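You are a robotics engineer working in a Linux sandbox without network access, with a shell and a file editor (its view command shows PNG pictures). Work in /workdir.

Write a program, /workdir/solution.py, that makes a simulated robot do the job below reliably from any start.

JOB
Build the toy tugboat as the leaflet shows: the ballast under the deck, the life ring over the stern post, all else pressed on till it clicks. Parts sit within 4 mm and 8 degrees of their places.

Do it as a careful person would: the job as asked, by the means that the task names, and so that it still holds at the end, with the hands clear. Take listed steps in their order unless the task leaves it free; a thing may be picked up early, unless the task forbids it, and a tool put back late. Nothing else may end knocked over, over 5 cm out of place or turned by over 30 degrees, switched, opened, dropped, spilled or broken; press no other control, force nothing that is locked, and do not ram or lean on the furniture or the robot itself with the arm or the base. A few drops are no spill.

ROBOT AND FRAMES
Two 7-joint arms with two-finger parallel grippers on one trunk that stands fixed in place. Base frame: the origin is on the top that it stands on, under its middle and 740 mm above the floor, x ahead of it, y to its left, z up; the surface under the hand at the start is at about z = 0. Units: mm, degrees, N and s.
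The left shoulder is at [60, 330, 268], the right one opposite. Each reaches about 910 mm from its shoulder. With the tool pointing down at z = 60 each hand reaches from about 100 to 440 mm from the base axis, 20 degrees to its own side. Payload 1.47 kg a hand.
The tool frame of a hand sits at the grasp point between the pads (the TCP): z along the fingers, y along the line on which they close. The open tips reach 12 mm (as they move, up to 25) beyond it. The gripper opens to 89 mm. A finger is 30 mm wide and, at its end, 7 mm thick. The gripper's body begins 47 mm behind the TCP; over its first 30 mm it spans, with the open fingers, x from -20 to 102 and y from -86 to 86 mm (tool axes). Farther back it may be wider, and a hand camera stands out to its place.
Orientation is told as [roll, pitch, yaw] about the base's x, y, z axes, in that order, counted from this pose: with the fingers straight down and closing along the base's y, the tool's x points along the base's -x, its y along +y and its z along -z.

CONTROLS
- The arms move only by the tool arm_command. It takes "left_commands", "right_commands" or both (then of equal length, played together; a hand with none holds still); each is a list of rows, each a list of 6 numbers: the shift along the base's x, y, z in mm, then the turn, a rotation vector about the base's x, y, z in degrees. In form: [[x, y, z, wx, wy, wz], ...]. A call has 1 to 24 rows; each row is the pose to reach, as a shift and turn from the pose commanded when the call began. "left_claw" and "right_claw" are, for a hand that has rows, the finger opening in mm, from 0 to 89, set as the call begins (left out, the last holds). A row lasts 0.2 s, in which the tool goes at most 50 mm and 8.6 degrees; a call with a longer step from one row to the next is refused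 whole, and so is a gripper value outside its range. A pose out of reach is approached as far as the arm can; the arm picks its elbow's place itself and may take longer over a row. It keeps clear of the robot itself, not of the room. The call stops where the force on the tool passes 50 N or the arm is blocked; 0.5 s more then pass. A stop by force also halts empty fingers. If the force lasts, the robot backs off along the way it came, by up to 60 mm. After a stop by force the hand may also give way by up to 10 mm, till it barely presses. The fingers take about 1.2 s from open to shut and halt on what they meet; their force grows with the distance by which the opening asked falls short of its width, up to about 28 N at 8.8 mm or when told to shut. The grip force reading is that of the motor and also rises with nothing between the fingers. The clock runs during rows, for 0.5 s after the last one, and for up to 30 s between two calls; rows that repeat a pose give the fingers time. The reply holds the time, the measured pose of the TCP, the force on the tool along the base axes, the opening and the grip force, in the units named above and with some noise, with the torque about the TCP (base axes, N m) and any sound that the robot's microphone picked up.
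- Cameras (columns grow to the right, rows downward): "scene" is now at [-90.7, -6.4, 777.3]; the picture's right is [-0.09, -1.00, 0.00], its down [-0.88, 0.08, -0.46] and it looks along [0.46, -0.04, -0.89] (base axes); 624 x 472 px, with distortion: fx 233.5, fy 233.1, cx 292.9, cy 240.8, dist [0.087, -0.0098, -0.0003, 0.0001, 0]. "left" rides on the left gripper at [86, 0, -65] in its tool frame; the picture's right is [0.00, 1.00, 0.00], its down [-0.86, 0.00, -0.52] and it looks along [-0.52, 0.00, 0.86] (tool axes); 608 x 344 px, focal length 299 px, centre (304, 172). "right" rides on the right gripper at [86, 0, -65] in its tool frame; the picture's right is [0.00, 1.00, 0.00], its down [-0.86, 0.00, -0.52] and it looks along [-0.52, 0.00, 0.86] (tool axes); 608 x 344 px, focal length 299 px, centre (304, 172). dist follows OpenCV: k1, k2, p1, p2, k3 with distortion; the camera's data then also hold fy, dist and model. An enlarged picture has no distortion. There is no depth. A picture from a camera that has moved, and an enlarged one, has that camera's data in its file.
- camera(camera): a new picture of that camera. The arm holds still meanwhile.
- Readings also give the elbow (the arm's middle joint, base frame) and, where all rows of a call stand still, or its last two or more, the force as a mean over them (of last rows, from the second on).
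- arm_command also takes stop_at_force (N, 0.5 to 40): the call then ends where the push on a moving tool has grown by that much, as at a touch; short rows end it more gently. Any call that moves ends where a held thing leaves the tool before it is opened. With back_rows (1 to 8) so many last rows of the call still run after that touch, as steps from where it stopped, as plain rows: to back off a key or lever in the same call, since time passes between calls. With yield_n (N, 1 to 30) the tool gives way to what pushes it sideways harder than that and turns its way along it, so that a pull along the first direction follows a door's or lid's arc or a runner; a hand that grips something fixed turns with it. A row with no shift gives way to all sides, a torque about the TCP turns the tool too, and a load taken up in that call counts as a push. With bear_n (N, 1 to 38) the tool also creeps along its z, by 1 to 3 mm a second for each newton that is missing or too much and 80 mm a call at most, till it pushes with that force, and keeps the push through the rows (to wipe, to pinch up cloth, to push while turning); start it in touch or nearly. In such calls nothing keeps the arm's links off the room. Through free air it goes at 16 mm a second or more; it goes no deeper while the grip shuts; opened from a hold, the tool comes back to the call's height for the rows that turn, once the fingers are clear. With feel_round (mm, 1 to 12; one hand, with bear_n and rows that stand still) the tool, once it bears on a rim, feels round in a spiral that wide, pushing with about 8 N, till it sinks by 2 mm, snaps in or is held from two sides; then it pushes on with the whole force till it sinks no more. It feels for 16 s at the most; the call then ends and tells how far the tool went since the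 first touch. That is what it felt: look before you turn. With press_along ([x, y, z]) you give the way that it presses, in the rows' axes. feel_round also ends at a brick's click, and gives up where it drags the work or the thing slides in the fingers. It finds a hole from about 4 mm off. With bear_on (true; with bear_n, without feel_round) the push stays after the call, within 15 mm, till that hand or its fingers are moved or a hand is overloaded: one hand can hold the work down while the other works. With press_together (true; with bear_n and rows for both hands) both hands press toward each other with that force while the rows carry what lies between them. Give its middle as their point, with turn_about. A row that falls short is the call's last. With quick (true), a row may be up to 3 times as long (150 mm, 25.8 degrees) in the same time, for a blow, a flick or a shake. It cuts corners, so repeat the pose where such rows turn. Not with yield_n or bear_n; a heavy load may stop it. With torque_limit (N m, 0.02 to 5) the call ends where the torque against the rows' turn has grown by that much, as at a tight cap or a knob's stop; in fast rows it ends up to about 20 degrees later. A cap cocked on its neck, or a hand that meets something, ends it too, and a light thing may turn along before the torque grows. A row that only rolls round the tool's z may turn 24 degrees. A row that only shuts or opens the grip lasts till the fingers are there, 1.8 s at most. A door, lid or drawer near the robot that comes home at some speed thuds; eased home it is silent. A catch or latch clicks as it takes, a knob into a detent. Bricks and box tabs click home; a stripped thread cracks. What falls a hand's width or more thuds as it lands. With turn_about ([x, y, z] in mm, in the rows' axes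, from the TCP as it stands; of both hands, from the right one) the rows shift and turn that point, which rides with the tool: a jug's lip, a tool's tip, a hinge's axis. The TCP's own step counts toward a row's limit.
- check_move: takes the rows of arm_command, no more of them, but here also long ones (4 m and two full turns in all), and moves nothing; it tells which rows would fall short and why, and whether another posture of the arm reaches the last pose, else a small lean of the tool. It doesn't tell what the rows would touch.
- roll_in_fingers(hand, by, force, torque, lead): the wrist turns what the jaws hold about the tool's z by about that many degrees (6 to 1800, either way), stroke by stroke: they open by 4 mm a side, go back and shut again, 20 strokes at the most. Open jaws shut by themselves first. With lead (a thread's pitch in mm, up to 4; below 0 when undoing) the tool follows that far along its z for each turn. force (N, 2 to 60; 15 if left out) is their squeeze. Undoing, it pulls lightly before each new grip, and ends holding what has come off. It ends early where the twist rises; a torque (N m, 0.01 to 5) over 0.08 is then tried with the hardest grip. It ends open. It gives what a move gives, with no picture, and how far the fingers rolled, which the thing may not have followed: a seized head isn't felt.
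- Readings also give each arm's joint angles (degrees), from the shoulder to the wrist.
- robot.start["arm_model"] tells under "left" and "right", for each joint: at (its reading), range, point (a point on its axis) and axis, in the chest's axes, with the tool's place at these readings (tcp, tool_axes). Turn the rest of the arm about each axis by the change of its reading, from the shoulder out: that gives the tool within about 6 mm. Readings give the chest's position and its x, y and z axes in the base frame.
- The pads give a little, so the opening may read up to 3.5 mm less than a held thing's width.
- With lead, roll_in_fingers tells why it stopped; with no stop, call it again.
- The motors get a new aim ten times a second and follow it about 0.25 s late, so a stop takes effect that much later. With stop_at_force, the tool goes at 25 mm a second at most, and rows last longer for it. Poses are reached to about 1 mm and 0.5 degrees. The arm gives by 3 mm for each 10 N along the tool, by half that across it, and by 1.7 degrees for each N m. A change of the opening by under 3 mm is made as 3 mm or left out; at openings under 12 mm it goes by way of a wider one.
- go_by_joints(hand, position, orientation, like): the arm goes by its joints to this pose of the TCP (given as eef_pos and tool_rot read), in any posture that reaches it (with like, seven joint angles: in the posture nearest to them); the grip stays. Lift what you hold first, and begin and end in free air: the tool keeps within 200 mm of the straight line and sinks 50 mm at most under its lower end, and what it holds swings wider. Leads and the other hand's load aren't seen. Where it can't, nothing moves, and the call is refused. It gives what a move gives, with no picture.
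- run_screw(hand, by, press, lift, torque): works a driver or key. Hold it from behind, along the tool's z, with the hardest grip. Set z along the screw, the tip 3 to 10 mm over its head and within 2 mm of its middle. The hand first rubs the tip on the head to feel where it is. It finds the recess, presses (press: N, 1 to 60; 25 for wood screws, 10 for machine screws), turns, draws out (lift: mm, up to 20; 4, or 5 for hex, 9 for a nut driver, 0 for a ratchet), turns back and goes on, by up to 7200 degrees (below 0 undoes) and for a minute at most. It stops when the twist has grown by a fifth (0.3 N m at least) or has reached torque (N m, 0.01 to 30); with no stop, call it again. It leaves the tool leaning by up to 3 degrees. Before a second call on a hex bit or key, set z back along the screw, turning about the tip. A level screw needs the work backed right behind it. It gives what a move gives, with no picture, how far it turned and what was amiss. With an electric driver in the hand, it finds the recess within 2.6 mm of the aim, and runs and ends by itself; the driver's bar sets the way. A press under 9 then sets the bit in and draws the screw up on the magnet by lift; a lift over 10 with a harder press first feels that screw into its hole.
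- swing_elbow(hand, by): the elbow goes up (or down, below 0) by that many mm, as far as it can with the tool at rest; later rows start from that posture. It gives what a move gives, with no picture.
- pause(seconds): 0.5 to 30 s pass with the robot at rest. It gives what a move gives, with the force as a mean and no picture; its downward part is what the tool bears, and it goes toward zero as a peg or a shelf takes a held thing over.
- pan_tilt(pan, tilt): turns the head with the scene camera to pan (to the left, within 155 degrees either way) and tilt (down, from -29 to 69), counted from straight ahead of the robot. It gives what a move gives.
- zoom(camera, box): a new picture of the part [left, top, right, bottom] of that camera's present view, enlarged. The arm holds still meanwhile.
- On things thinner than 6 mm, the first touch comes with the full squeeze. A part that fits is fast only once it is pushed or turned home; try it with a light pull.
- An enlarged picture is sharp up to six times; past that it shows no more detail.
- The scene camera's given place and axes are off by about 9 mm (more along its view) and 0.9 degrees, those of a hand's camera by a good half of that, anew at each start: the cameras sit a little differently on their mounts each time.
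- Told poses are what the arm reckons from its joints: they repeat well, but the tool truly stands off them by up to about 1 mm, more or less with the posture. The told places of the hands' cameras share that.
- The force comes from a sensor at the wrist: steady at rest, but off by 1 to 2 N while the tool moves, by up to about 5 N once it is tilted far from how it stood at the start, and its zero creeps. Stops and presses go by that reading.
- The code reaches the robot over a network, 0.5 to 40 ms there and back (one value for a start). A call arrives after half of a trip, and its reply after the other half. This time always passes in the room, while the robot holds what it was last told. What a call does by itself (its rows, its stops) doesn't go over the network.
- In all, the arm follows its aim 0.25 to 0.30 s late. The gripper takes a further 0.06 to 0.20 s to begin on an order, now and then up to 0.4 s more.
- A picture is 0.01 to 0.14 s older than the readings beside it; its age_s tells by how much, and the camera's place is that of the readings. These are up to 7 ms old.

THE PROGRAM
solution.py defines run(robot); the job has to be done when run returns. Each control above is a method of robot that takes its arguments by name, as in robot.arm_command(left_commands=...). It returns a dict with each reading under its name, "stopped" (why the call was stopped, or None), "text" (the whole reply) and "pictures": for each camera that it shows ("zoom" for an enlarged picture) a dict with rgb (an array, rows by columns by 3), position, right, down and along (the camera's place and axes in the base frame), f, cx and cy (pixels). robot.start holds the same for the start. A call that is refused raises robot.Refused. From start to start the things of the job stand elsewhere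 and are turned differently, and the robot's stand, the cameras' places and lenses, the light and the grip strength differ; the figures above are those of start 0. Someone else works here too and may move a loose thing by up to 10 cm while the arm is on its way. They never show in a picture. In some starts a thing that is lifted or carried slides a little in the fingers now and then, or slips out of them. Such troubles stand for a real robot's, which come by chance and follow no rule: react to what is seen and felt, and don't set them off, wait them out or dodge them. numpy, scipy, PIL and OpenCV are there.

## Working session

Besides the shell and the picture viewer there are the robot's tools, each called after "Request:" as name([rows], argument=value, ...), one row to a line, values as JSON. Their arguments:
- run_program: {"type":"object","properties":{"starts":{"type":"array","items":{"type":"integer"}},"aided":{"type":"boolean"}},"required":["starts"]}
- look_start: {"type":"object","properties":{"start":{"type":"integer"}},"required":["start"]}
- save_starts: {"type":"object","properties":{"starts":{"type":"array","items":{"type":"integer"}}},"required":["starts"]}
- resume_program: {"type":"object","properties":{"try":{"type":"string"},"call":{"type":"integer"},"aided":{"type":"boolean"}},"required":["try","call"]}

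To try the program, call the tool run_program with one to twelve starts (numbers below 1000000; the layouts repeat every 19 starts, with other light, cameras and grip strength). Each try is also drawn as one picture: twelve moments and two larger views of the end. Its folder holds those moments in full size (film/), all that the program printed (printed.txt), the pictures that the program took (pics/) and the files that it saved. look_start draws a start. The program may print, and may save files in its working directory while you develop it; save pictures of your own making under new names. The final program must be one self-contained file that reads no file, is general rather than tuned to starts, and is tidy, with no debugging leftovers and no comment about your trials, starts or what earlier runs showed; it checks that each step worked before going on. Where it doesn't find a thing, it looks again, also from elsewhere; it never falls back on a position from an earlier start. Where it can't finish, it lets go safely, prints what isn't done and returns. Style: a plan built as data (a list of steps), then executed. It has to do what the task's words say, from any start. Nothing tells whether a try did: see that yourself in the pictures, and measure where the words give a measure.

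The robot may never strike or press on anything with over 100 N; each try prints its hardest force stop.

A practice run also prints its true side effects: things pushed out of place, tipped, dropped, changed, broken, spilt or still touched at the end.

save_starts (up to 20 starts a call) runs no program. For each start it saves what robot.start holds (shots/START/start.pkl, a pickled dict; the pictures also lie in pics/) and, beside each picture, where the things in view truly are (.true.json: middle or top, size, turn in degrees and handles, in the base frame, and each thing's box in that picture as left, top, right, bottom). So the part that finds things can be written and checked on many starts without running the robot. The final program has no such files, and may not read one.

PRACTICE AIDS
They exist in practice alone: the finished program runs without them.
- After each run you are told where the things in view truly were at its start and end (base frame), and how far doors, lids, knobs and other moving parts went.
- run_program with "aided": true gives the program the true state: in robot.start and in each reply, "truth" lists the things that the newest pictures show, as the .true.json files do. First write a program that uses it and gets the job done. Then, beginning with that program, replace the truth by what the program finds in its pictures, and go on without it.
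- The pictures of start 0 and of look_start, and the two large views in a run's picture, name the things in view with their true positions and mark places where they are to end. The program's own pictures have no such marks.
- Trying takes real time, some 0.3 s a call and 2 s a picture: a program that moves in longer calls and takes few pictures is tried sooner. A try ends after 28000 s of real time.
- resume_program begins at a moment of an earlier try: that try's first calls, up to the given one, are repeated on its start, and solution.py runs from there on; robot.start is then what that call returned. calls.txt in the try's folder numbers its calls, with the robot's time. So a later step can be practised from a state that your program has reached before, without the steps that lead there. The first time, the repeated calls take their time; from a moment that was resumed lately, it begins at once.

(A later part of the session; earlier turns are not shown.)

```bash
cd /workdir && cat src/10_geometry.py src/20_toy.py src/30_vision.py
```

```text
"""Builds the toy tugboat as the leaflet shows. Units: mm, degrees, N."""
from dataclasses import dataclass
from functools import cached_property, lru_cache
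from itertools import product

import cv2
import numpy as np
from scipy.ndimage import gaussian_filter1d
from scipy.spatial import ConvexHull
from scipy.spatial.transform import Rotation


# ---------------------------------------------------------------- geometry

def frame(position=(0, 0, 0), turn=(0, 0, 0)):
    """A 4 x 4 pose from a position and a rotation vector."""
    pose = np.eye(4)
    pose[:3, :3] = Rotation.from_rotvec(np.array(turn, float), degrees=True).as_matrix()
    pose[:3, 3] = position
    return pose


def level(x, y, z, yaw=0.0):
    return frame((x, y, z), (0, 0, yaw))


def inverse(pose):
    return np.linalg.inv(pose)


def carry(pose, points):
    """Points moved by a pose, or by each of many."""
    points = np.asarray(points, float) @ np.swapaxes(pose[..., :3, :3], -1, -2)
    return points + (pose[:3, 3] if pose.ndim == 2 else pose[:, None, :3, 3])


def shifted(pose, shift):
    return frame(shift) @ pose


def raised(pose, height):
    return shifted(pose, (0, 0, height))


def turn_of(pose):
    return Rotation.from_matrix(pose[:3, :3]).as_rotvec(degrees=True)


def yaw_of(pose):
    return np.degrees(np.arctan2(pose[1, 0], pose[0, 0]))


def lean_of(pose):
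    return np.degrees(np.arccos(np.clip(pose[2, 2], -1, 1)))


def distance(a, b):
    return np.linalg.norm(a[:3, 3] - b[:3, 3])


def angle_between(a, b):
    return np.linalg.norm(turn_of(inverse(a) @ b))


def grid(*axes):
    return np.stack(np.meshgrid(*axes, indexing="ij"), -1).reshape(-1, len(axes)).astype(float)


def unit(vectors):
    return vectors / np.maximum(np.linalg.norm(vectors, axis=-1, keepdims=True), 1e-9)


def circle(radius, x=0.0, corners=24):
    angles = np.arange(corners) * 2 * np.pi / corners
    return np.c_[x + radius * np.cos(angles), radius * np.sin(angles)]


def oblong(length, width, radius, x=0.0, y=0.0):
    arcs = []
    for k, (sx, sy) in enumerate([(1, 1), (-1, 1), (-1, -1), (1, -1)]):
        angles = np.radians(90 * k + np.linspace(0, 90, 4))
        arcs.append(np.c_[x + sx * (length / 2 - radius) + radius * np.cos(angles),
                          y + sy * (width / 2 - radius) + radius * np.sin(angles)])
    return np.vstack(arcs)


def boat_line(stern, bow, width, shoulder):
    """The plan of hull and deck: a round stern and an elliptic bow."""
    fore, aft = np.radians(np.linspace(-90, 90, 15)), np.radians(np.linspace(90, 270, 11))
    half = width / 2
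    return np.vstack([np.c_[shoulder + (bow - shoulder) * np.cos(fore), half * np.sin(fore)],
                      np.c_[stern + half + half * np.cos(aft), half * np.sin(aft)]])


class Solid:
    """A convex body through rings at rising heights. Its outline and its creases show in pictures."""

    def __init__(self, rings, creases=(), outlined=True):
        count, n = len(rings), len(rings[0][0])
        self.points = np.vstack([np.c_[ring, np.full(n, z)] for ring, z in rings])
        grid = self.points.reshape(count, n, 3)
        ahead = np.roll(grid, -1, 1)
        sides = unit(np.cross(ahead[:-1] - grid[1:], ahead[1:] - grid[:-1]).reshape(-1, 3))
        self.normals = np.vstack([sides, [[0, 0, -1], [0, 0, 1]]])
        self.offsets = np.r_[(sides * grid[:-1].reshape(-1, 3)).sum(1), -rings[0][1], rings[-1][1]]
        edges, foot = [], (count - 1) * n
        for j in range(count):
            for i in range(n):
                k = j * n + i
                edges.append((k, j * n + (i + 1) % n, k - n if j else foot,
                              k if j < count - 1 else foot + 1, j in creases))
                if j < count - 1:
                    edges.append((k, k + n, j * n + (i - 1) % n, k, False))
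        self.edges = np.array(edges, int)
        self.outlined = outlined

    def lines(self, eye):
        front = self.normals @ eye > self.offsets
        a, b = front[self.edges[:, 2]], front[self.edges[:, 3]]
        return self.points[self.edges[((a != b) & self.outlined) | ((a | b) & (self.edges[:, 4] > 0)), :2]]

    def hides(self, eye, points, margin):
        room = self.offsets + margin - self.normals @ eye
        rate = (points - eye) @ self.normals.T
        reach = room / np.where(np.abs(rate) < 1e-9, 1e-9, rate)
        return np.where(rate < 0, reach, 0).max(1) < np.minimum(np.where(rate >= 0, reach, 1).min(1), 1)


class Rim:
    """The edge of a hole in a face that looks up (side 1) or down (side -1). A hollow has a floor."""

    def __init__(self, ring, z, side=1, floor=None):
        self.points, self.side, self.floor = np.c_[ring, np.full(len(ring), z)], side, floor

    def lines(self, eye):
        lines = np.stack([self.points, np.roll(self.points, -1, 0)], 1)
        return lines if (eye[2] - self.points[0, 2]) * self.side > 0 else lines[:0]

    def shows(self, eye, points):
        """Which points lie in an oblong hollow and are seen through its mouth."""
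        low, high = self.points.min(0), self.points.max(0)
        mouth = points + (eye - points) * ((low[2] - points[:, 2:]) / np.maximum(eye[2] - points[:, 2:], 1))
        return (points[:, 2] < low[2]) & np.all([(p[:, :2] > low[:2]) & (p[:, :2] < high[:2])
                                                 for p in (points, mouth)], (0, 2))


def solids(shape):
    return [body for body in shape if isinstance(body, Solid)]


def prism(ring, low, high, **options):
    return Solid([(ring, low), (ring, high)], **options)


def turned(profile, x=0.0, **options):
    return Solid([(circle(radius, x), z) for radius, z in profile], **options)


def peg(radius, low, high, x=0.0):
    return turned([(radius, low), (radius, high - 1.1), (radius - 1.1, high)], x)


def stud(length, width, low, high, x=0.0):
    return prism(oblong(length, width, 1, x), low, high, creases=(1,))


# ---------------------------------------------------------------- the toy
# A thing's frame lies in the middle of its foot, x toward the bow. The hull's lies under its well.

ONE_WAY, TWO_WAYS, ANY_WAY = (0,), (0, 180), tuple(range(0, 360, 15))
UPRIGHT, ON_END, ON_SIDE, UPSIDE_DOWN = (0, 0, 0), (0, 90, 0), (90, 0, 0), (180, 0, 0)
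TRAY_FLOOR = 4.2


@dataclass(frozen=True)
class Grip:
    """An upright strip of a part, from `low` to `high`, on which the pads may close at these yaws."""
    width: float
    low: float
    high: float
    yaws: tuple = ANY_WAY
    x: float = 0.0


@dataclass(frozen=True, eq=False)
class Thing:
    name: str
    shape: list
    tones: tuple
    same_at: tuple = ONE_WAY     # the yaws at which it is the same
    rests: tuple = (UPRIGHT,)    # the turns in which it can lie
    grips: tuple = ()
    seat: tuple = (0, 0, 0)      # its place on the hull
    entry: float = 0.0           # how high above its seat it meets what guides it there
    clicks: bool = True

    @cached_property
    def points(self):
        return np.vstack([body.points for body in solids(self.shape)])

    @cached_property
    def height(self):
        return self.points[:, 2].max()

    @cached_property
    def middle(self):
        return np.array([0, 0, self.height / 2])

    @cached_property
    def lyings(self):
        """Its poses at rest over the origin, but for those that only repeat another."""
        poses = []
        for rest in self.rests:
            lying = frame(turn=rest) @ frame(-self.middle)
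            lying = raised(lying, -carry(lying, self.points)[:, 2].min())
            on_axis = rest in (UPRIGHT, UPSIDE_DOWN)
            span = 360 // len(self.same_at) if on_axis else 360
            poses += [level(0, 0, 0, yaw) @ lying for yaw in range(0, span, 15)]
        return poses


TRAY = Thing("tray", [prism(oblong(230, 170, 13), 0, 11, creases=(1,)),
                      Rim(oblong(223, 163, 10), 11, floor=TRAY_FLOOR)], ("mint",), TWO_WAYS)
HULL = Thing("hull", [prism(boat_line(-96, 100, 84, 11), 33.2, 35.7),
                      prism(boat_line(-94, 98, 82, 11), 0, 33, outlined=False),
                      Rim(oblong(60, 40, 0.05), 35.7, floor=16), peg(6, 35.7, 66, -64), peg(3.9, 35.7, 58, 58)],
             ("red",))
BALLAST = Thing("ballast", [Solid([(oblong(56, 36, 0.5), 0), (oblong(58, 38, 1.5), 1), (oblong(58, 38, 1.5), 7.5),
                                   (oblong(56, 36, 0.5), 8.5)]), peg(7, 8.5, 18.5)],
                ("grey",), TWO_WAYS, (UPRIGHT, ON_SIDE, UPSIDE_DOWN),
                (Grip(14, 10, 17.5), Grip(38, 1.2, 7.5, TWO_WAYS)), (0, 0, 16), 20, clicks=False)
DECK = Thing("deck", [prism(boat_line(-82, 80, 54, 9), 0, 8.3, creases=(1,)), Rim(circle(6.6, -64), 8.3),
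                      Rim(circle(4.5, 58), 8.3), peg(5.9, 8.3, 20, -32), stud(29.6, 21.6, 8.3, 14, 12)],
             ("wood", "pale"), ONE_WAY, (UPRIGHT,), (Grip(54, 1, 8.3, TWO_WAYS, -12),), (0, 0, 36.2), 30)
FUNNEL = Thing("funnel", [turned([(12, 0), (12, 42.2)]), peg(8, 42.2, 49)],
               ("yellow",), ANY_WAY, (UPRIGHT, ON_END, UPSIDE_DOWN), (Grip(24, 4, 42),), (-32, 0, 45), 12)
CABIN = Thing("cabin", [prism(oblong(48, 42, 4.6), 0, 26, creases=(1,)), stud(23.8, 15.7, 26, 32)],
              ("white",), TWO_WAYS, (UPRIGHT, ON_END, ON_SIDE, UPSIDE_DOWN),
              (Grip(42, 6, 26, TWO_WAYS), Grip(48, 6, 26, (90, 270))), (12, 0, 45), 6)
SAILOR = Thing("sailor", [turned([(9, 0), (9, 16.8), (5, 22)]), turned([(5, 22), (7, 26), (7, 31)], outlined=False),
                          turned([(7.4, 31), (8.3, 33.3), (7.3, 36)], creases=(2,))],
               ("navy", "white"), ANY_WAY, (UPRIGHT, ON_END), (Grip(18, 4, 16.8),), (58, 0, 45), 13)
RING = Thing("life ring", [turned([(13.8, 0), (16, 2.2), (16, 7.4), (13.8, 9.6)])],
             ("orange",), ANY_WAY, (UPRIGHT,), (Grip(31, 1.2, 7.4),), (-64, 0, 45), 21, clicks=False)
FUNNEL_TOP = Thing("funnel top", [turned([(13, 0), (13, 14)], creases=(1,)), Rim(circle(8.4), 14)],
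                   ("black",), ANY_WAY, (UPRIGHT, ON_END), (Grip(25.4, 2, 14),), (-32, 0, 87), 7)
WHEELHOUSE = Thing("wheelhouse", [prism(oblong(36, 34, 3.8), 0, 24, creases=(1,)), stud(24, 15.9, 24, 30)],
                   ("blue",), TWO_WAYS, (UPRIGHT, ON_END, ON_SIDE, UPSIDE_DOWN),
                   (Grip(34, 6, 24, TWO_WAYS), Grip(36, 6, 24, (90, 270))), (12, 0, 71), 6)
ROOF = Thing("roof", [prism(oblong(44, 40, 6), 0, 9.5, creases=(1,)), peg(3.9, 9.5, 18)],
             ("red",), TWO_WAYS, (UPRIGHT, ON_END, ON_SIDE),
             (Grip(40, 1.5, 9.5, TWO_WAYS), Grip(44, 1.5, 9.5, (90, 270))), (12, 0, 95), 6)
LAMP = Thing("lamp", [turned([(8, 0), (8, 15.5), (6.6, 20)], creases=(2,))],
             ("green",), ANY_WAY, (UPRIGHT, ON_END, UPSIDE_DOWN), (Grip(16, 3, 15.5),), (12, 0, 105), 8)
PARTS = (BALLAST, DECK, FUNNEL, CABIN, SAILOR, RING, FUNNEL_TOP, WHEELHOUSE, ROOF, LAMP)

# ---------------------------------------------------------------- measuring in pictures

DOWN = np.diag([-1.0, 1.0, -1.0, 1.0])
CAMERA_MOUNT = np.array([[0, -0.856, -0.517, 86.2], [1, 0, 0, 0], [0, -0.517, 0.856, -64.0], [0, 0, 0, 1]])
FINGER_WIDTH = 30.0
FIXED = 1e-4    # the spread of a measure that a fit may not change


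def finger_reach(gap):
    """How far the finger tips reach beyond the TCP; the fingers swing on links of 55 mm."""
    return np.sqrt(55.0 ** 2 - (gap / 2 - 9.0) ** 2) - 30.0


def finger_shapes(gap):
    """Both fingers in the tool's frame, a little larger than they are but for their pads."""
    tip = finger_reach(gap)
    return [Solid([(oblong(FINGER_WIDTH + 3, thick, 0.3, 0, side * (gap / 2 + 0.8 + thick / 2)), tip - back)
                   for thick, back in ((42, 75), (9, -1.5))]) for side in (-1, 1)]


class View:
    """A hand camera's picture. The hand's `mount` corrects the place that the robot tells."""

    def __init__(self, picture, hand):
        self.hand, self.gap = hand, hand.gap
        self.rgb = picture["rgb"]
        self.lab = cv2.cvtColor(self.rgb.astype(np.float32) / 255, cv2.COLOR_RGB2Lab)
        self.f, self.centre = picture["f"], np.array([picture["cx"], picture["cy"]]) - 0.5
        self.told = np.eye(4)
        self.told[:3, :3] = Rotation.from_matrix(
            np.c_[picture["right"], picture["down"], picture["along"]]).as_matrix()
        self.told[:3, 3] = picture["position"]
        self.tool = self.told @ inverse(CAMERA_MOUNT)

    @property
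    def pose(self):
        return self.told @ self.hand.mount

    @property
    def fingers(self):
        return finger_shapes(self.gap), self.tool

    def project(self, points):
        local = carry(inverse(self.pose), points)
        return local[..., :2] / np.maximum(local[..., 2:], 1.0) * self.f + self.centre

    def rays(self, pixels):
        flat = (np.asarray(pixels, float) - self.centre) / self.f
        return np.concatenate([flat, np.ones_like(flat[..., :1])], -1)

    def point_at(self, pixel, height):
        eye, ray = self.pose[:3, 3], self.pose[:3, :3] @ self.rays(pixel)
        return eye + ray * (height - eye[2]) / min(ray[2], -0.05)

    def inside(self, pixels, border=0):
        return ((pixels >= border) & (pixels <= np.array(self.rgb.shape[1::-1]) - 1 - border)).all(-1)

    def scale(self, pose):
        """Pixels to the millimetre at a thing."""
        return self.f / max(carry(inverse(self.pose), pose[:3, 3])[2], 60.0)

    def hidden(self, points, things, margin=0.3):
        hidden = np.zeros(len(points), bool)
        for shape, pose in things:
            back = inverse(pose)
            eye, local = carry(back, self.pose[:3, 3]), carry(back, points)
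            covered = np.any([body.hides(eye, local, margin) for body in solids(shape)], 0)
            for body in shape:
                if isinstance(body, Rim) and body.floor is not None:
                    covered &= ~body.shows(eye, local)
            hidden |= covered
        return hidden

    def outline(self, shape, pose, others=(), step=1.5):
        """Points on a thing's visible edges, in its own frame, with their pixels and the edges' normals."""
        eye = carry(inverse(pose), self.pose[:3, 3])
        lines = np.vstack([body.lines(eye) for body in shape])
        ends = np.cumsum(np.linalg.norm(lines[:, 1] - lines[:, 0], axis=1))
        marks = np.arange(step / 2, ends[-1], step)
        index = np.searchsorted(ends, marks)
        along = unit(lines[index, 1] - lines[index, 0])
        points = lines[index, 1] - along * (ends[index] - marks)[:, None]
        placed = carry(pose, points)
        pixels = self.project(placed)
        normals = unit(self.project(carry(pose, points + 0.1 * along)) - pixels)[:, ::-1] * [1, -1]
        keep = (self.inside(pixels, 4) & ~self.hidden(placed, [(shape, pose)], -0.25)
                & ~self.hidden(placed, [self.fingers, *others]))
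        return points[keep], pixels[keep], normals[keep]

    def edges(self, pixels, normals, reach):
        """How far along each normal the likeliest edge lies, and how clear it is (0: none)."""
        steps = np.arange(-reach - 4, reach + 4.01, 0.5)
        profile = 0
        for side in (-1.5, 0, 1.5):
            grid = (pixels + side * normals[:, ::-1] * [1, -1])[:, None] + steps[:, None] * normals[:, None]
            profile = profile + cv2.remap(self.lab, grid.astype(np.float32), None, cv2.INTER_CUBIC,
                                          borderMode=cv2.BORDER_REPLICATE) / 3
        slope = 2 * np.linalg.norm(gaussian_filter1d(profile, 1.8, axis=1, order=1), axis=2)
        peaks = ((slope >= np.roll(slope, 1, 1)) & (slope > np.roll(slope, -1, 1))
                 & (np.abs(steps) <= reach) & (slope > 0.9))
        merit = peaks * np.sqrt(slope) * np.exp(-0.5 * (steps / (0.6 * reach)) ** 2)
        rows, best = np.arange(len(pixels)), np.clip(merit.argmax(1), 1, len(steps) - 2)
        before, at, after = (slope[rows, best + k] for k in (-1, 0, 1))
        offsets = steps[best] + 0.25 * (before - after) / np.minimum(before - 2 * at + after, -1e-6)
        clear = (merit.max(1) > 0) * np.minimum(at / 5, 1)
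        return np.where(clear > 0, offsets, 0), clear

    def match(self, shape, pose, others, reach):
        """Model points with the planes of sight (camera axes) in which the picture shows their edges."""
        points, pixels, normals = self.outline(shape, pose, others)
        if not len(points):
            return points, points, np.zeros(0)
        offsets, weights = self.edges(pixels, normals, max(1.5, reach * self.scale(pose)))
        found = pixels + offsets[:, None] * normals
        return points, unit(np.cross(self.rays(found), self.rays(found + normals[:, ::-1] * [1, -1]))), weights

    def align(self, shape, pose, others, reach):
        """The shift of up to `reach` mm, in pixels, that lays the most of an outline on edges, and its score."""
        _, pixels, normals = self.outline(shape, pose, others, step=2.0)
        if len(pixels) < 10:
            return np.zeros(2), 0.0
        shrink = min(1.0, 1.4 / self.scale(pose))
        small = cv2.GaussianBlur(cv2.resize(self.lab, None, fx=shrink, fy=shrink, interpolation=cv2.INTER_AREA),
                                 (0, 0), 0.8) * np.float32([0.6, 1, 1])
        span = int(reach * self.scale(pose) * shrink) + 1
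        slopes = [np.pad(np.gradient(small, axis=axis), ((span, span + 1), (span, span + 1), (0, 0)))
                  for axis in (1, 0)]
        score = np.zeros((2 * span + 1, 2 * span + 1))
        for (u, v), (nu, nv) in zip(np.round((pixels + 0.5) * shrink - 0.5).astype(int), normals):
            gu, gv = (slope[v:v + 2 * span + 1, u:u + 2 * span + 1] for slope in slopes)
            across = np.linalg.norm(gu * nu + gv * nv, axis=2) - np.linalg.norm(gu * nv - gv * nu, axis=2)
            score += np.tanh(across / 3)
        v, u = np.unravel_index(score.argmax(), score.shape)
        return (np.array([u, v]) - span) / shrink, score.max() / len(pixels)

    def slide(self, pose, shift, normal=(0, 0, 1)):
        """The pose moved within a plane so that it shifts by so many pixels."""
        eye = self.pose[:3, 3]
        ray = self.pose[:3, :3] @ self.rays(self.project(pose[:3, 3]) + shift)
        return shifted(pose, eye + ray * ((pose[:3, 3] - eye) @ normal) / (ray @ normal) - pose[:3, 3])


def motion_rows(planes, points, basis):
    """How the distances of points from planes grow as the points shift and turn in a basis."""
    axes = basis[:3, :3]
    return np.c_[planes @ axes, np.cross(points - basis[:3, 3], planes) @ axes * np.pi / 180]


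def fit(views, shape, pose, spread, others=(), basis=None, prior=None, reaches=(2.5, 1.5, 1.0, 0.6), mount=None):
    """Fits a thing's edges to pictures. Gives its pose and the share of its outline that lies on edges.

    `spread` tells how far it may be off `prior` along and about the axes of `basis`; with `mount`, the
    same for the camera on its hand, which is then corrected as well."""
    prior = pose if prior is None else prior
    basis = prior if basis is None else basis
    hand = views[0].hand
    stiffness = 1 / np.r_[spread, mount if mount is not None else np.full(6, FIXED)] ** 2
    share = 0.0
    for reach in np.maximum(reaches, 1.0 / max(view.scale(pose) for view in views)):
        matches = [view.match(shape, pose, others, reach) for view in views]
        if sum(len(points) for points, _, _ in matches) < 12:
            return pose, 0.0
        for _ in range(4):
            moved = pose @ inverse(prior) @ basis
            rows, errors = [], []
            for view, (points, planes, _) in zip(views, matches):
                camera, placed = view.pose, carry(pose, points)
                planes = planes @ camera[:3, :3].T
                rows.append(np.c_[motion_rows(planes, placed, moved), -motion_rows(planes, placed, camera)])
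                errors.append(((placed - camera[:3, 3]) * planes).sum(1))
            rows, errors = np.vstack(rows), np.concatenate(errors)
            clear = np.concatenate([weights for _, _, weights in matches])
            weights = clear / (1 + (3 * errors / reach) ** 2) / 0.3 ** 2
            off = inverse(basis) @ moved
            strain = np.r_[off[:3, 3], turn_of(off), np.zeros(6)]
            if mount is not None:
                strain[6:] = np.r_[hand.mount[:3, 3], turn_of(hand.mount)]
            step = -np.linalg.solve(rows.T * weights @ rows + np.diag(stiffness),
                                    rows.T * weights @ errors + stiffness * strain)
            pose = moved @ frame(step[:3], step[3:6]) @ inverse(moved) @ pose
            if mount is not None:
                hand.mount = hand.mount @ frame(step[6:9], step[9:])
        share = np.mean((clear > 0) & (np.abs(errors) < 0.8 * reach))
    return pose, share


def measure(view, thing, pose, others, reach=8.0):
    """A thing's pose when it has slid or turned a little on what it rests on, and the share that fits."""
    pose = view.slide(pose, view.align(thing.shape, pose, others, reach)[0])
    middle = frame(carry(pose, thing.middle))
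    spins = lean_of(pose) > 1 or len(thing.same_at) < 3
    return fit([view], thing.shape, pose, [5, 5, FIXED, FIXED, FIXED, 5 if spins else FIXED], others,
               middle, reaches=(4, 2.5, 1.5, 1.0, 0.6))


def measure_slip(view, thing, pose, others):
    """A held part's pose and the share that fits. It may have slid down, or moved any way between the pads."""
    def best_fit(guesses, spread, axes):
        guesses = sorted(guesses, key=lambda guess: -view.align(thing.shape, guess, others, 0.5)[1])
        return max((fit([view], thing.shape, guess, spread, others, shifted(axes, carry(guess, thing.middle)),
                        reaches=(2.5, 1.5, 1.0, 0.6)) for guess in (pose, *guesses[:3])), key=lambda f: f[1])

    spin = 3 if thing is BALLAST else FIXED
    slid = best_fit([raised(pose, slip) for slip in range(-14, 15)], [FIXED, FIXED, 2, FIXED, FIXED, spin], np.eye(4))
    if slid[1] > 0.88:
        return slid
    axes = frame(turn=turn_of(view.tool))
    pads = shifted(axes, view.tool[:3, 3] + (finger_reach(view.gap) - 8) * axes[:3, 2])
    moved = best_fit([pads @ frame((x, 0, z), (0, pivot, 0)) @ inverse(pads) @ pose
                      for x, z, pivot in grid((-3, 0, 3), range(-9, 10, 3), (-16, -8, 0, 8, 16))],
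                     [1, 0.1, 2, FIXED, 4, spin], axes)
    return moved if moved[1] > slid[1] + 0.08 else slid
```

```bash
cd /workdir && cat src/34_colours.py src/36_relief.py src/38_arm.py src/42_planning.py
```

```text
# ---------------------------------------------------------------- telling things by their colour

# A tone is log(red / green), log(blue / green) and log(brightness), counted from the table's wood nearby.
TONES = {
    "wood": (0, 0, 0), "mint": (-0.32, 0.12, 0), "pale": (-0.12, 0.2, 0),
    "red": (1.0, 0.2, -0.5), "orange": (0.38, -0.52, -0.3), "yellow": (-0.03, -0.65, -0.1),
    "green": (-0.7, -0.2, -0.35), "blue": (-0.62, 0.57, -0.1), "navy": (-0.45, 0.71, -1.0),
    "white": (-0.16, 0.29, 0.4), "grey": (-0.2, 0.34, -0.35), "black": (-0.26, 0.22, -1.1),
}


def colour_masks(view):
    """For each tone, the pixels of a whole picture that come nearest to it."""
    red, green, blue = np.moveaxis(np.log(cv2.GaussianBlur(view.rgb.astype(np.float32), (0, 0), 0.8) + 4), -1, 0)
    tones = np.dstack([red - green, blue - green, (red + green + blue) / 3])
    wood = np.float32([0.18, -0.32])
    for width in (0.06, 0.04, 0.03):
        likeness = np.exp(-0.5 * (((tones[..., :2] - wood) / width) ** 2).sum(2)) + 1e-12
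        wood = np.clip((likeness[..., None] * tones[..., :2]).sum((0, 1)) / likeness.sum(), (0.1, -0.45), (0.3, -0.24))
    tones[..., :2] -= wood
    lit = sum(np.exp(-0.5 * (((tones[..., :2] - TONES[name][:2]) / 0.05) ** 2).sum(2)) for name in ("wood", "mint"))
    lit = (lit + 1e-4).astype(np.float32)
    tones[..., 2] -= cv2.GaussianBlur(lit * tones[..., 2], (0, 0), 20) / cv2.GaussianBlur(lit, (0, 0), 20)
    nearest = np.argmin([(((tones - tone) * [1, 1, 0.3]) ** 2).sum(2) for tone in TONES.values()], 0)
    return {name: nearest == k for k, name in enumerate(TONES)}


def morph(mask, operation, radius):
    size = 2 * max(1, round(radius)) + 1
    return cv2.morphologyEx(mask.astype(np.uint8), operation, cv2.getStructuringElement(cv2.MORPH_ELLIPSE, (size, size))) > 0


def patches(mask, least):
    """The outlines of a mask's patches that cover at least so many pixels."""
    outlines, _ = cv2.findContours(mask.astype(np.uint8), cv2.RETR_EXTERNAL, cv2.CHAIN_APPROX_SIMPLE)
    return [outline for outline in map(cv2.convexHull, outlines) if cv2.contourArea(outline) >= least]


def centre_of(outline):
    moments = cv2.moments(outline)
    return np.array([moments["m10"], moments["m01"]]) / max(moments["m00"], 1e-6)


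class Sight:
    """A whole picture sorted by colour. Its ground is the table with the trays and the hull."""

    def __init__(self, view):
        self.view, self.masks = view, colour_masks(view)
        ground = morph(self.masks["wood"] | self.masks["mint"] | self.masks["red"], cv2.MORPH_CLOSE, 2)
        _, labels, stats, _ = cv2.connectedComponentsWithStats(ground.astype(np.uint8))
        self.ground = ground & (stats[labels, cv2.CC_STAT_AREA] > ground.size / 10)
        self.scale = view.f / view.pose[2, 3]

    def filled(self, outlines):
        mask = np.zeros(self.ground.shape, np.uint8)
        for outline in outlines:
            cv2.fillConvexPoly(mask, outline, 1)
        return mask > 0

    def mask_of(self, thing):
        mask = np.any([self.masks[tone] for tone in thing.tones], 0)
        if thing is DECK:
            trays = self.filled(patches(self.mask_of(TRAY), 6000 * self.scale ** 2))
            return morph(mask & trays, cv2.MORPH_OPEN, 6 * self.scale)
        if len(thing.tones) > 1:
            mask = morph(mask, cv2.MORPH_CLOSE, 7 * self.scale)
        return morph(mask, cv2.MORPH_OPEN, 1)

    def sightings(self, thing, floor):
        """Poses in which a thing would cover a patch of its colour on the ground, with scores; the best first."""
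        view, mask, found = self.view, self.mask_of(thing), []
        for patch in patches(mask, 0.3 * np.prod(np.ptp(thing.points, axis=0)[1:]) * self.scale ** 2):
            inner = self.filled([patch])
            around = morph(inner, cv2.MORPH_DILATE, 2 + 7 * self.scale) & ~morph(inner, cv2.MORPH_DILATE, 2)
            trust = min(1.0, self.ground[around].mean() + 0.2) * min(1.0, mask[inner].mean() + 0.4)
            if trust < 0.6:
                continue
            patch = cv2.convexHull((patch.reshape(-1, 1, 2) + circle(1, corners=8)).reshape(-1, 2).astype(np.float32))
            centre = centre_of(patch)
            place = view.point_at(centre, thing.height / 2)
            for lying in thing.lyings:
                pose = shifted(lying, (*place[:2], floor(place)))
                cover = cv2.convexHull(view.project(carry(pose, thing.points)).astype(np.float32))
                shift = centre - centre_of(cover)
                common, _ = cv2.intersectConvexConvex(cover + shift.astype(np.float32), patch)
                overlap = common / (cv2.contourArea(cover) + cv2.contourArea(patch) - common)
                score = trust * overlap * (1.0 if lean_of(pose) < 1 else 0.9)
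                if score > 0.5:
                    found.append((score, view.slide(pose, shift)))
        return sorted(found, key=lambda sighting: -sighting[0])

# ---------------------------------------------------------------- what stands in the way

TALLEST = 280.0    # the height taken for whatever no picture has shown to be free
MAP_CORNER, MAP_CELLS, CELL = np.array([-210.0, -840.0]), (760, 1120), 1.5


def carve(sights):
    """How high unknown things may stand: space is free where a camera saw through it to the ground."""
    step, levels = 8, np.arange(10.0, TALLEST, 20.0)
    axes = [corner + CELL * step * (np.arange(cells // step) + 0.5) for corner, cells in zip(MAP_CORNER, MAP_CELLS)]
    points = grid(*axes, levels)
    taken = np.ones(len(points), bool)
    for sight in sights:
        clear = morph(sight.ground, cv2.MORPH_CLOSE, 28 * sight.scale)
        pixels = sight.view.project(points)
        seen = np.flatnonzero(sight.view.inside(pixels))
        columns, rows = pixels[seen].round().astype(int).T
        taken[seen[clear[rows, columns]]] = False
    heights = 20.0 * np.cumprod(taken.reshape(len(axes[0]), len(axes[1]), -1), axis=2).sum(2)
    return np.kron(heights, np.ones((step, step))).astype(np.float32)


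class Relief:
    """Heights over the table: as they are, and spread sideways by 10 and by 30 mm."""

    def __init__(self, unknown, things):
        self.exact = unknown.copy()
        for thing, pose in things:
            for body in thing.shape:
                self.paint(body, carry(pose, body.points))
        self.spread = cv2.dilate(self.exact, cv2.getStructuringElement(cv2.MORPH_ELLIPSE, (15, 15)))
        self.wide = cv2.dilate(self.spread, cv2.getStructuringElement(cv2.MORPH_ELLIPSE, (27, 27)))

    def paint(self, body, points):
        cells = (points[:, :2] - MAP_CORNER) / CELL
        low = np.clip(cells.min(0).astype(int), 0, MAP_CELLS)
        high = np.clip(cells.max(0).astype(int) + 1, 0, MAP_CELLS)
        window = self.exact[low[0]:high[0], low[1]:high[1]]
        planes = ConvexHull(cells).equations
        middles = grid(*(np.arange(a, b) + 0.5 for a, b in zip(low, high)))
        covered = (middles @ planes[:, :2].T + planes[:, 2] <= 0).all(1).reshape(window.shape)
        top = points[:, 2].max()
        if isinstance(body, Solid):
            window[covered] = np.maximum(window[covered], top)
        elif body.floor is not None:
            window[covered & (window <= top + 0.5)] = body.floor

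    @staticmethod
    def under(heights, points):
        cells = np.clip(((points[..., :2] - MAP_CORNER) / CELL).astype(int), 0, np.array(MAP_CELLS) - 1)
        return heights[cells[..., 0], cells[..., 1]]

    def headroom(self, heights, points):
        """By how much each set of points stays above the heights."""
        return (points[..., 2] - self.under(heights, points)).min(-1)


# ---------------------------------------------------------------- what an arm can reach

OUTWARD = np.diag([1.0, -1.0, -1.0])


def wrap(angles):
    return (np.asarray(angles) + 180.0) % 360.0 - 180.0


class Arm:
    """An arm's joints. A stance is a pose of its tool told round its foot: radius, bearing and height of
    the TCP, then twist (0: the camera outermost), tilt (above 0: the camera dips) and roll."""

    def __init__(self, start, side):
        model = start["arm_model"][side]
        chest, tool = frame(start["chest position"]), frame(model["tcp"])
        chest[:3, :3], tool[:3, :3] = np.transpose(start["chest axes"]), np.transpose(model["tool_axes"])
        self.at, self.limits = np.array(model["at"]), np.array(model["range"])
        self.points, self.axes = carry(chest, model["point"]), unit(np.array(model["axis"]) @ chest[:3, :3].T)
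        self.tool, self.foot = chest @ tool, self.points[0] * [1, 1, 0]

    def poses(self, stances):
        radius, bearing, height, twist, tilt, roll = np.moveaxis(np.asarray(stances, float), -1, 0)
        poses = np.tile(np.eye(4), np.shape(radius) + (1, 1))
        angles = np.stack([bearing + twist, tilt, roll], -1)
        poses[..., :3, :3] = Rotation.from_euler("ZYX", angles, degrees=True).as_matrix() @ OUTWARD
        poses[..., :3, 3] = self.foot + np.stack(
            [radius * np.cos(np.radians(bearing)), radius * np.sin(np.radians(bearing)), height], -1)
        return poses

    def stances(self, poses):
        x, y, height = np.moveaxis(poses[..., :3, 3] - self.foot, -1, 0)
        yaw, tilt, roll = Rotation.from_matrix(poses[..., :3, :3] @ OUTWARD).as_euler("ZYX", degrees=True).T
        bearing = np.degrees(np.arctan2(y, x))
        return np.stack([np.hypot(x, y), bearing, height, wrap(yaw - bearing), tilt, roll], -1)

    def forward(self, joints):
        """The tool's poses, and the joints' points and axes, for rows of joint angles."""
        link, points, axes = np.tile(np.eye(4), (len(joints), 1, 1)), [], []
        for angle, point, axis in zip((joints - self.at).T, self.points, self.axes):
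            points.append(link[:, :3, :3] @ point + link[:, :3, 3])
            axes.append(link[:, :3, :3] @ axis)
            step = np.tile(np.eye(4), (len(joints), 1, 1))
            step[:, :3, :3] = Rotation.from_rotvec(np.outer(angle, axis), degrees=True).as_matrix()
            step[:, :3, 3] = point - step[:, :3, :3] @ point
            link = link @ step
        return link @ self.tool, np.stack(points, 1), np.stack(axes, 1)

    def forearm(self, joints):
        """Points along the middle of the arm, from the elbow to the flange."""
        points = self.forward(joints)[1]
        return np.concatenate([np.linspace(points[:, k], points[:, k + 1], 6, axis=1) for k in (3, 5)], 1)

    def solve(self, poses):
        """Joint angles with the elbow up for tool poses, and by how much they fall short."""
        radius, bearing, _, twist, _, _ = self.stances(poses).T
        way, out = self.axes[0, 2], np.clip((radius - 200) / 500, 0, 1)
        joints = np.c_[way * bearing, 85 * out - 20, 0 * out, 175 - 125 * out, 0 * out, 5 + 60 * out, -way * twist]
        for _ in range(30):
            tools, points, axes = self.forward(joints)
            turns = Rotation.from_matrix(poses[:, :3, :3] @ tools[:, :3, :3].transpose(0, 2, 1)).as_rotvec()
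            errors = np.c_[poses[:, :3, 3] - tools[:, :3, 3], 300 * turns]
            rates = np.concatenate([np.cross(axes, tools[:, None, :3, 3] - points), 300 * axes], 2)
            rates *= np.array([1, 1, 0.5, 1, 1, 1, 1])[:, None]
            steps = rates @ np.linalg.solve(rates.transpose(0, 2, 1) @ rates + 400 * np.eye(6), errors[..., None])
            steps = np.degrees(steps[..., 0]) * [1, 1, 0.5, 1, 1, 1, 1]
            steps /= np.maximum(np.abs(steps).max(1, keepdims=True) / 20, 1)
            joints = np.clip(joints + steps, *self.limits.T)
        return joints, np.linalg.norm(errors, axis=1)

# ---------------------------------------------------------------- choosing grasps and ways

OPEN_BY = 10.0    # how much wider than a part the fingers stand on their way to it
PAD_SETTINGS = [(0, 0), (180, 0), *product((-14, -7, 7, 14), (3,)),
                *product((-28, -21, -14, 14, 21, 28, *range(45, 180, 15), *range(-165, -30, 15)), (11,))]


@lru_cache(None)
def finger_points(gap, margin):
    """Points on both fingers, from closed on `gap` to opened a little, in the tool's frame."""
    back, x, out, side = grid((0, 4, 9, 15, 22, 30, 40), np.linspace(-1, 1, 9), (0, 0.5, 1), (-1, 1)).T
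    y = gap / 2 + out * (OPEN_BY / 2 + 7 + 0.4 * back + margin)
    return np.c_[x * (FINGER_WIDTH / 2 + margin), side * y, finger_reach(gap) - back]


@lru_cache(None)
def body_points(gap):
    """Points on the gripper's links, body and camera and on the wrist, in the tool's frame."""
    half = max(58.0, (gap + OPEN_BY) / 2 + 42)
    return np.vstack([grid((-15, 15), (-half + 14, -gap / 2 - 12, gap / 2 + 12, half - 14), (-28,)),
                      grid((-20, 0, 20), np.linspace(-half, half, 11), (-47, -77)),
                      grid((40, 56, 72, 88, 104), (-30, -10, 10, 30), (-45, -72, -100)),
                      *(np.c_[circle(45, corners=14), np.full(14, z)] for z in (-100, -135, -170, -210, -250))])


def strain(arm, poses, gap, relief):
    """How ill poses suit an arm with its fingers `gap` apart: without end where it falls short or hits a thing."""
    fingers, body = carry(poses, finger_points(gap, 1.0)), carry(poses, body_points(gap))
    free = (relief.headroom(relief.exact, fingers) > 0.4) & (relief.headroom(relief.spread, body) > 5)
    costs = np.full(len(poses), np.inf)
    if not free.any():
        return costs
    poses, body = poses[free], body[free]
    joints, shortfall = arm.solve(poses)
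    radius = arm.stances(poses)[:, 0]
    slack = np.minimum(joints - arm.limits[:, 0], arm.limits[:, 1] - joints)
    other_foot = np.linalg.norm(poses[:, :2, 3] - arm.foot[:2] * [1, -1], axis=1)
    cost = (0.08 * np.degrees(np.arccos(np.clip(-poses[:, 2, 2], -1, 1))) + 0.5 * (joints[:, 6] / 90) ** 2
            + np.maximum(radius - 580, 0) / 60 + np.maximum(240 - other_foot, 0) / 20
            + np.maximum(8 - slack[:, :6].min(1), 0) / 3
            + 1.5 * (relief.headroom(relief.exact, carry(poses, finger_points(gap, 4.0))) < 0)
            + 1.5 * (relief.headroom(relief.wide, body) < 15))
    clear = relief.headroom(relief.wide, arm.forearm(joints)) > 55
    costs[free] = np.where((shortfall < 1) & (slack[:, 6] > 12) & clear, cost, np.inf)
    return costs


def pad_place(part, grip, tilt, play):
    """Where the finger tips go on a grip's strip for a tilted tool, as (sideways, height), and how long a stretch
    of it lies within `play` of the pads' middle. Their corners stay off whatever the part could rest on."""
    sine, cosine = np.sin(np.radians(tilt)), np.cos(np.radians(tilt))
    ahead, across = np.array([sine, -cosine]), np.array([cosine, sine])
    rise = FINGER_WIDTH / 2 * abs(sine)
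    tips = grid(np.arange(-16, 17), grip.low + rise + np.arange(-24, grip.high - grip.low + 12))
    corners = tips[:, None] + np.outer((-0.5, 0.5), FINGER_WIDTH * across)
    allowed = np.ones(len(tips), bool)
    if abs(tilt) <= 90:
        allowed &= corners[..., 1].min(1) >= grip.low - 0.01
    if abs(tilt) > 90:
        allowed &= corners[..., 1].max(1) <= part.height - 1
    if 30 < abs(tilt) < 150:
        allowed &= (np.sign(tilt) * corners[..., 0]).max(1) <= np.abs(part.points[:, :2]).max(0).min() - 1
    strip = grid((0,), np.arange(grip.low + 0.25, grip.high, 0.5)) - tips[:, None]
    depth, side = -strip @ ahead, strip @ across
    covered = (depth >= 4 * sine ** 2) & (depth <= 30) & (np.abs(side) <= play + 0.1)
    stretch = np.minimum(0.5 * covered.sum(1), 16) * allowed
    best = np.argmax(stretch - 0.04 * (np.abs(side) * covered).max(1) - 0.03 * (depth * covered).max(1))
    return tips[best], stretch[best]


@dataclass(frozen=True, eq=False)
class Grasp:
    tool: np.ndarray    # the tool's pose in the part's frame
    width: float
    cost: float


@lru_cache(None)
def grasps_of(part):
    grasps = []
    for grip, (tilt, play) in product(part.grips, PAD_SETTINGS):
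        (sideways, height), stretch = pad_place(part, grip, tilt, play)
        tool = frame((sideways, 0, height), (0, -tilt, 0)) @ DOWN @ frame((0, 0, -finger_reach(grip.width)))
        if stretch >= 3.5:
            cost = 1.5 * (1 - stretch / min(16, grip.high - grip.low)) + 0.04 * play
            grasps += [Grasp(level(grip.x, 0, 0, yaw) @ tool, grip.width, cost) for yaw in grip.yaws]
    return grasps


def grasp_strains(arm, grasps, poses, relief):
    """The strain of each grasp on a part in the pose that goes with it."""
    tools = poses @ np.array([grasp.tool for grasp in grasps])
    widths, costs = np.array([grasp.width for grasp in grasps]), np.full(len(grasps), np.inf)
    sensible = (tools[:, 2, 2] < -0.05) & (np.abs(tools[:, 2, 1]) < 0.4)
    for width in set(widths[sensible]):
        chosen = sensible & (widths == width)
        costs[chosen] = strain(arm, tools[chosen], width, relief) + 10 * np.abs(tools[chosen, 2, 1])
    return costs


def transfers(arm, grasps, costs, goals, relief):
    """The best ways for grasps to put a part at one of the goals, as (cost, grasp, the part's pose)."""
    goals, able = np.array(goals), np.flatnonzero(np.isfinite(costs))
    pairs = grid(able, range(len(goals))).astype(int)
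    if not len(pairs):
        return []
    tools = goals[pairs[:, 1]] @ np.array([grasp.tool for grasp in grasps])[pairs[:, 0]]
    order = np.argsort(costs[pairs[:, 0]] + 4 * (1 + tools[:, 2, 2]) + (arm.stances(tools)[:, 3] / 130) ** 2)
    found = []
    for batch in np.array_split(pairs[order[:6000]], 1 + min(len(pairs), 6000) // 500):
        totals = costs[batch[:, 0]] + grasp_strains(arm, [grasps[k] for k in batch[:, 0]], goals[batch[:, 1]], relief)
        found += [(total, grasps[k], goals[j]) for total, (k, j) in zip(totals, batch) if total < np.inf]
        if len(found) > 150:
            break
    return found


def routes(arm, start, end, points, relief, floor):
    """Ways from pose to pose on which the tool's points pass over everything and over `floor`; the best first."""
    first, last = arm.stances(np.array([start, end]))
    t = np.linspace(0, 1, 41)
    line = start[:2, 3] + np.outer(t, end[:2, 3] - start[:2, 3]) - arm.foot[:2]
    straight, found = np.linspace(first, last, len(t)), []
    straight[:, 0], straight[:, 1] = np.hypot(*line.T), np.degrees(np.arctan2(line[:, 1], line[:, 0]))
    for middle_radius in (None, 240, 320, 420, 520):
        stances = straight.copy() if middle_radius is None else np.linspace(first, last, len(t))
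        if middle_radius is not None:
            stances[:, 0] += (middle_radius - stances[:, 0]) * np.minimum(1, 1.3 * np.sin(np.pi * t))
        along = np.r_[0, np.cumsum(np.linalg.norm(np.diff(arm.poses(stances)[:, :2, 3], axis=0), axis=1))]
        swept = carry(arm.poses(stances), points)
        needed = stances[:, 2] + (np.maximum(relief.under(relief.spread, swept) + 15, floor) - swept[..., 2]).max(1)
        needed = np.maximum(needed, np.maximum(np.r_[needed[1:], 0], np.r_[0, needed[:-1]]))
        apart = np.abs(along - along[:, None]) + 100 * np.abs(t - t[:, None])
        stances[:, 2] = np.maximum(stances[:, 2], (needed - apart + np.minimum(apart, 30)).max(1))
        joints, shortfall = arm.solve(arm.poses(stances[::2]))
        if shortfall.max() < 1 and relief.headroom(relief.wide, arm.forearm(joints)).min() > 55:
            fine = np.transpose([np.interp(np.linspace(0, 1, 201), t, column) for column in stances.T])
            found.append((along[-1] + 3 * stances[:, 2].max(), arm.poses(fine)))
    return [way for _, way in sorted(found, key=lambda route: route[0])]


def vantages(arm, point, reach, tilts):
    """Poses of the tool from which its camera has a point before it, `reach` away and clear of the fingers."""
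    twist, tilt = grid(np.arange(-150, 151, 15), tilts).T
    poses = arm.poses(np.c_[np.tile(arm.stances(frame(point))[:3], (len(twist), 1)), twist, tilt, 0 * tilt])
    poses[:, :3, 3] -= poses[:, :3, :3] @ carry(CAMERA_MOUNT, (0, -0.1 * reach, reach))
    return poses
```

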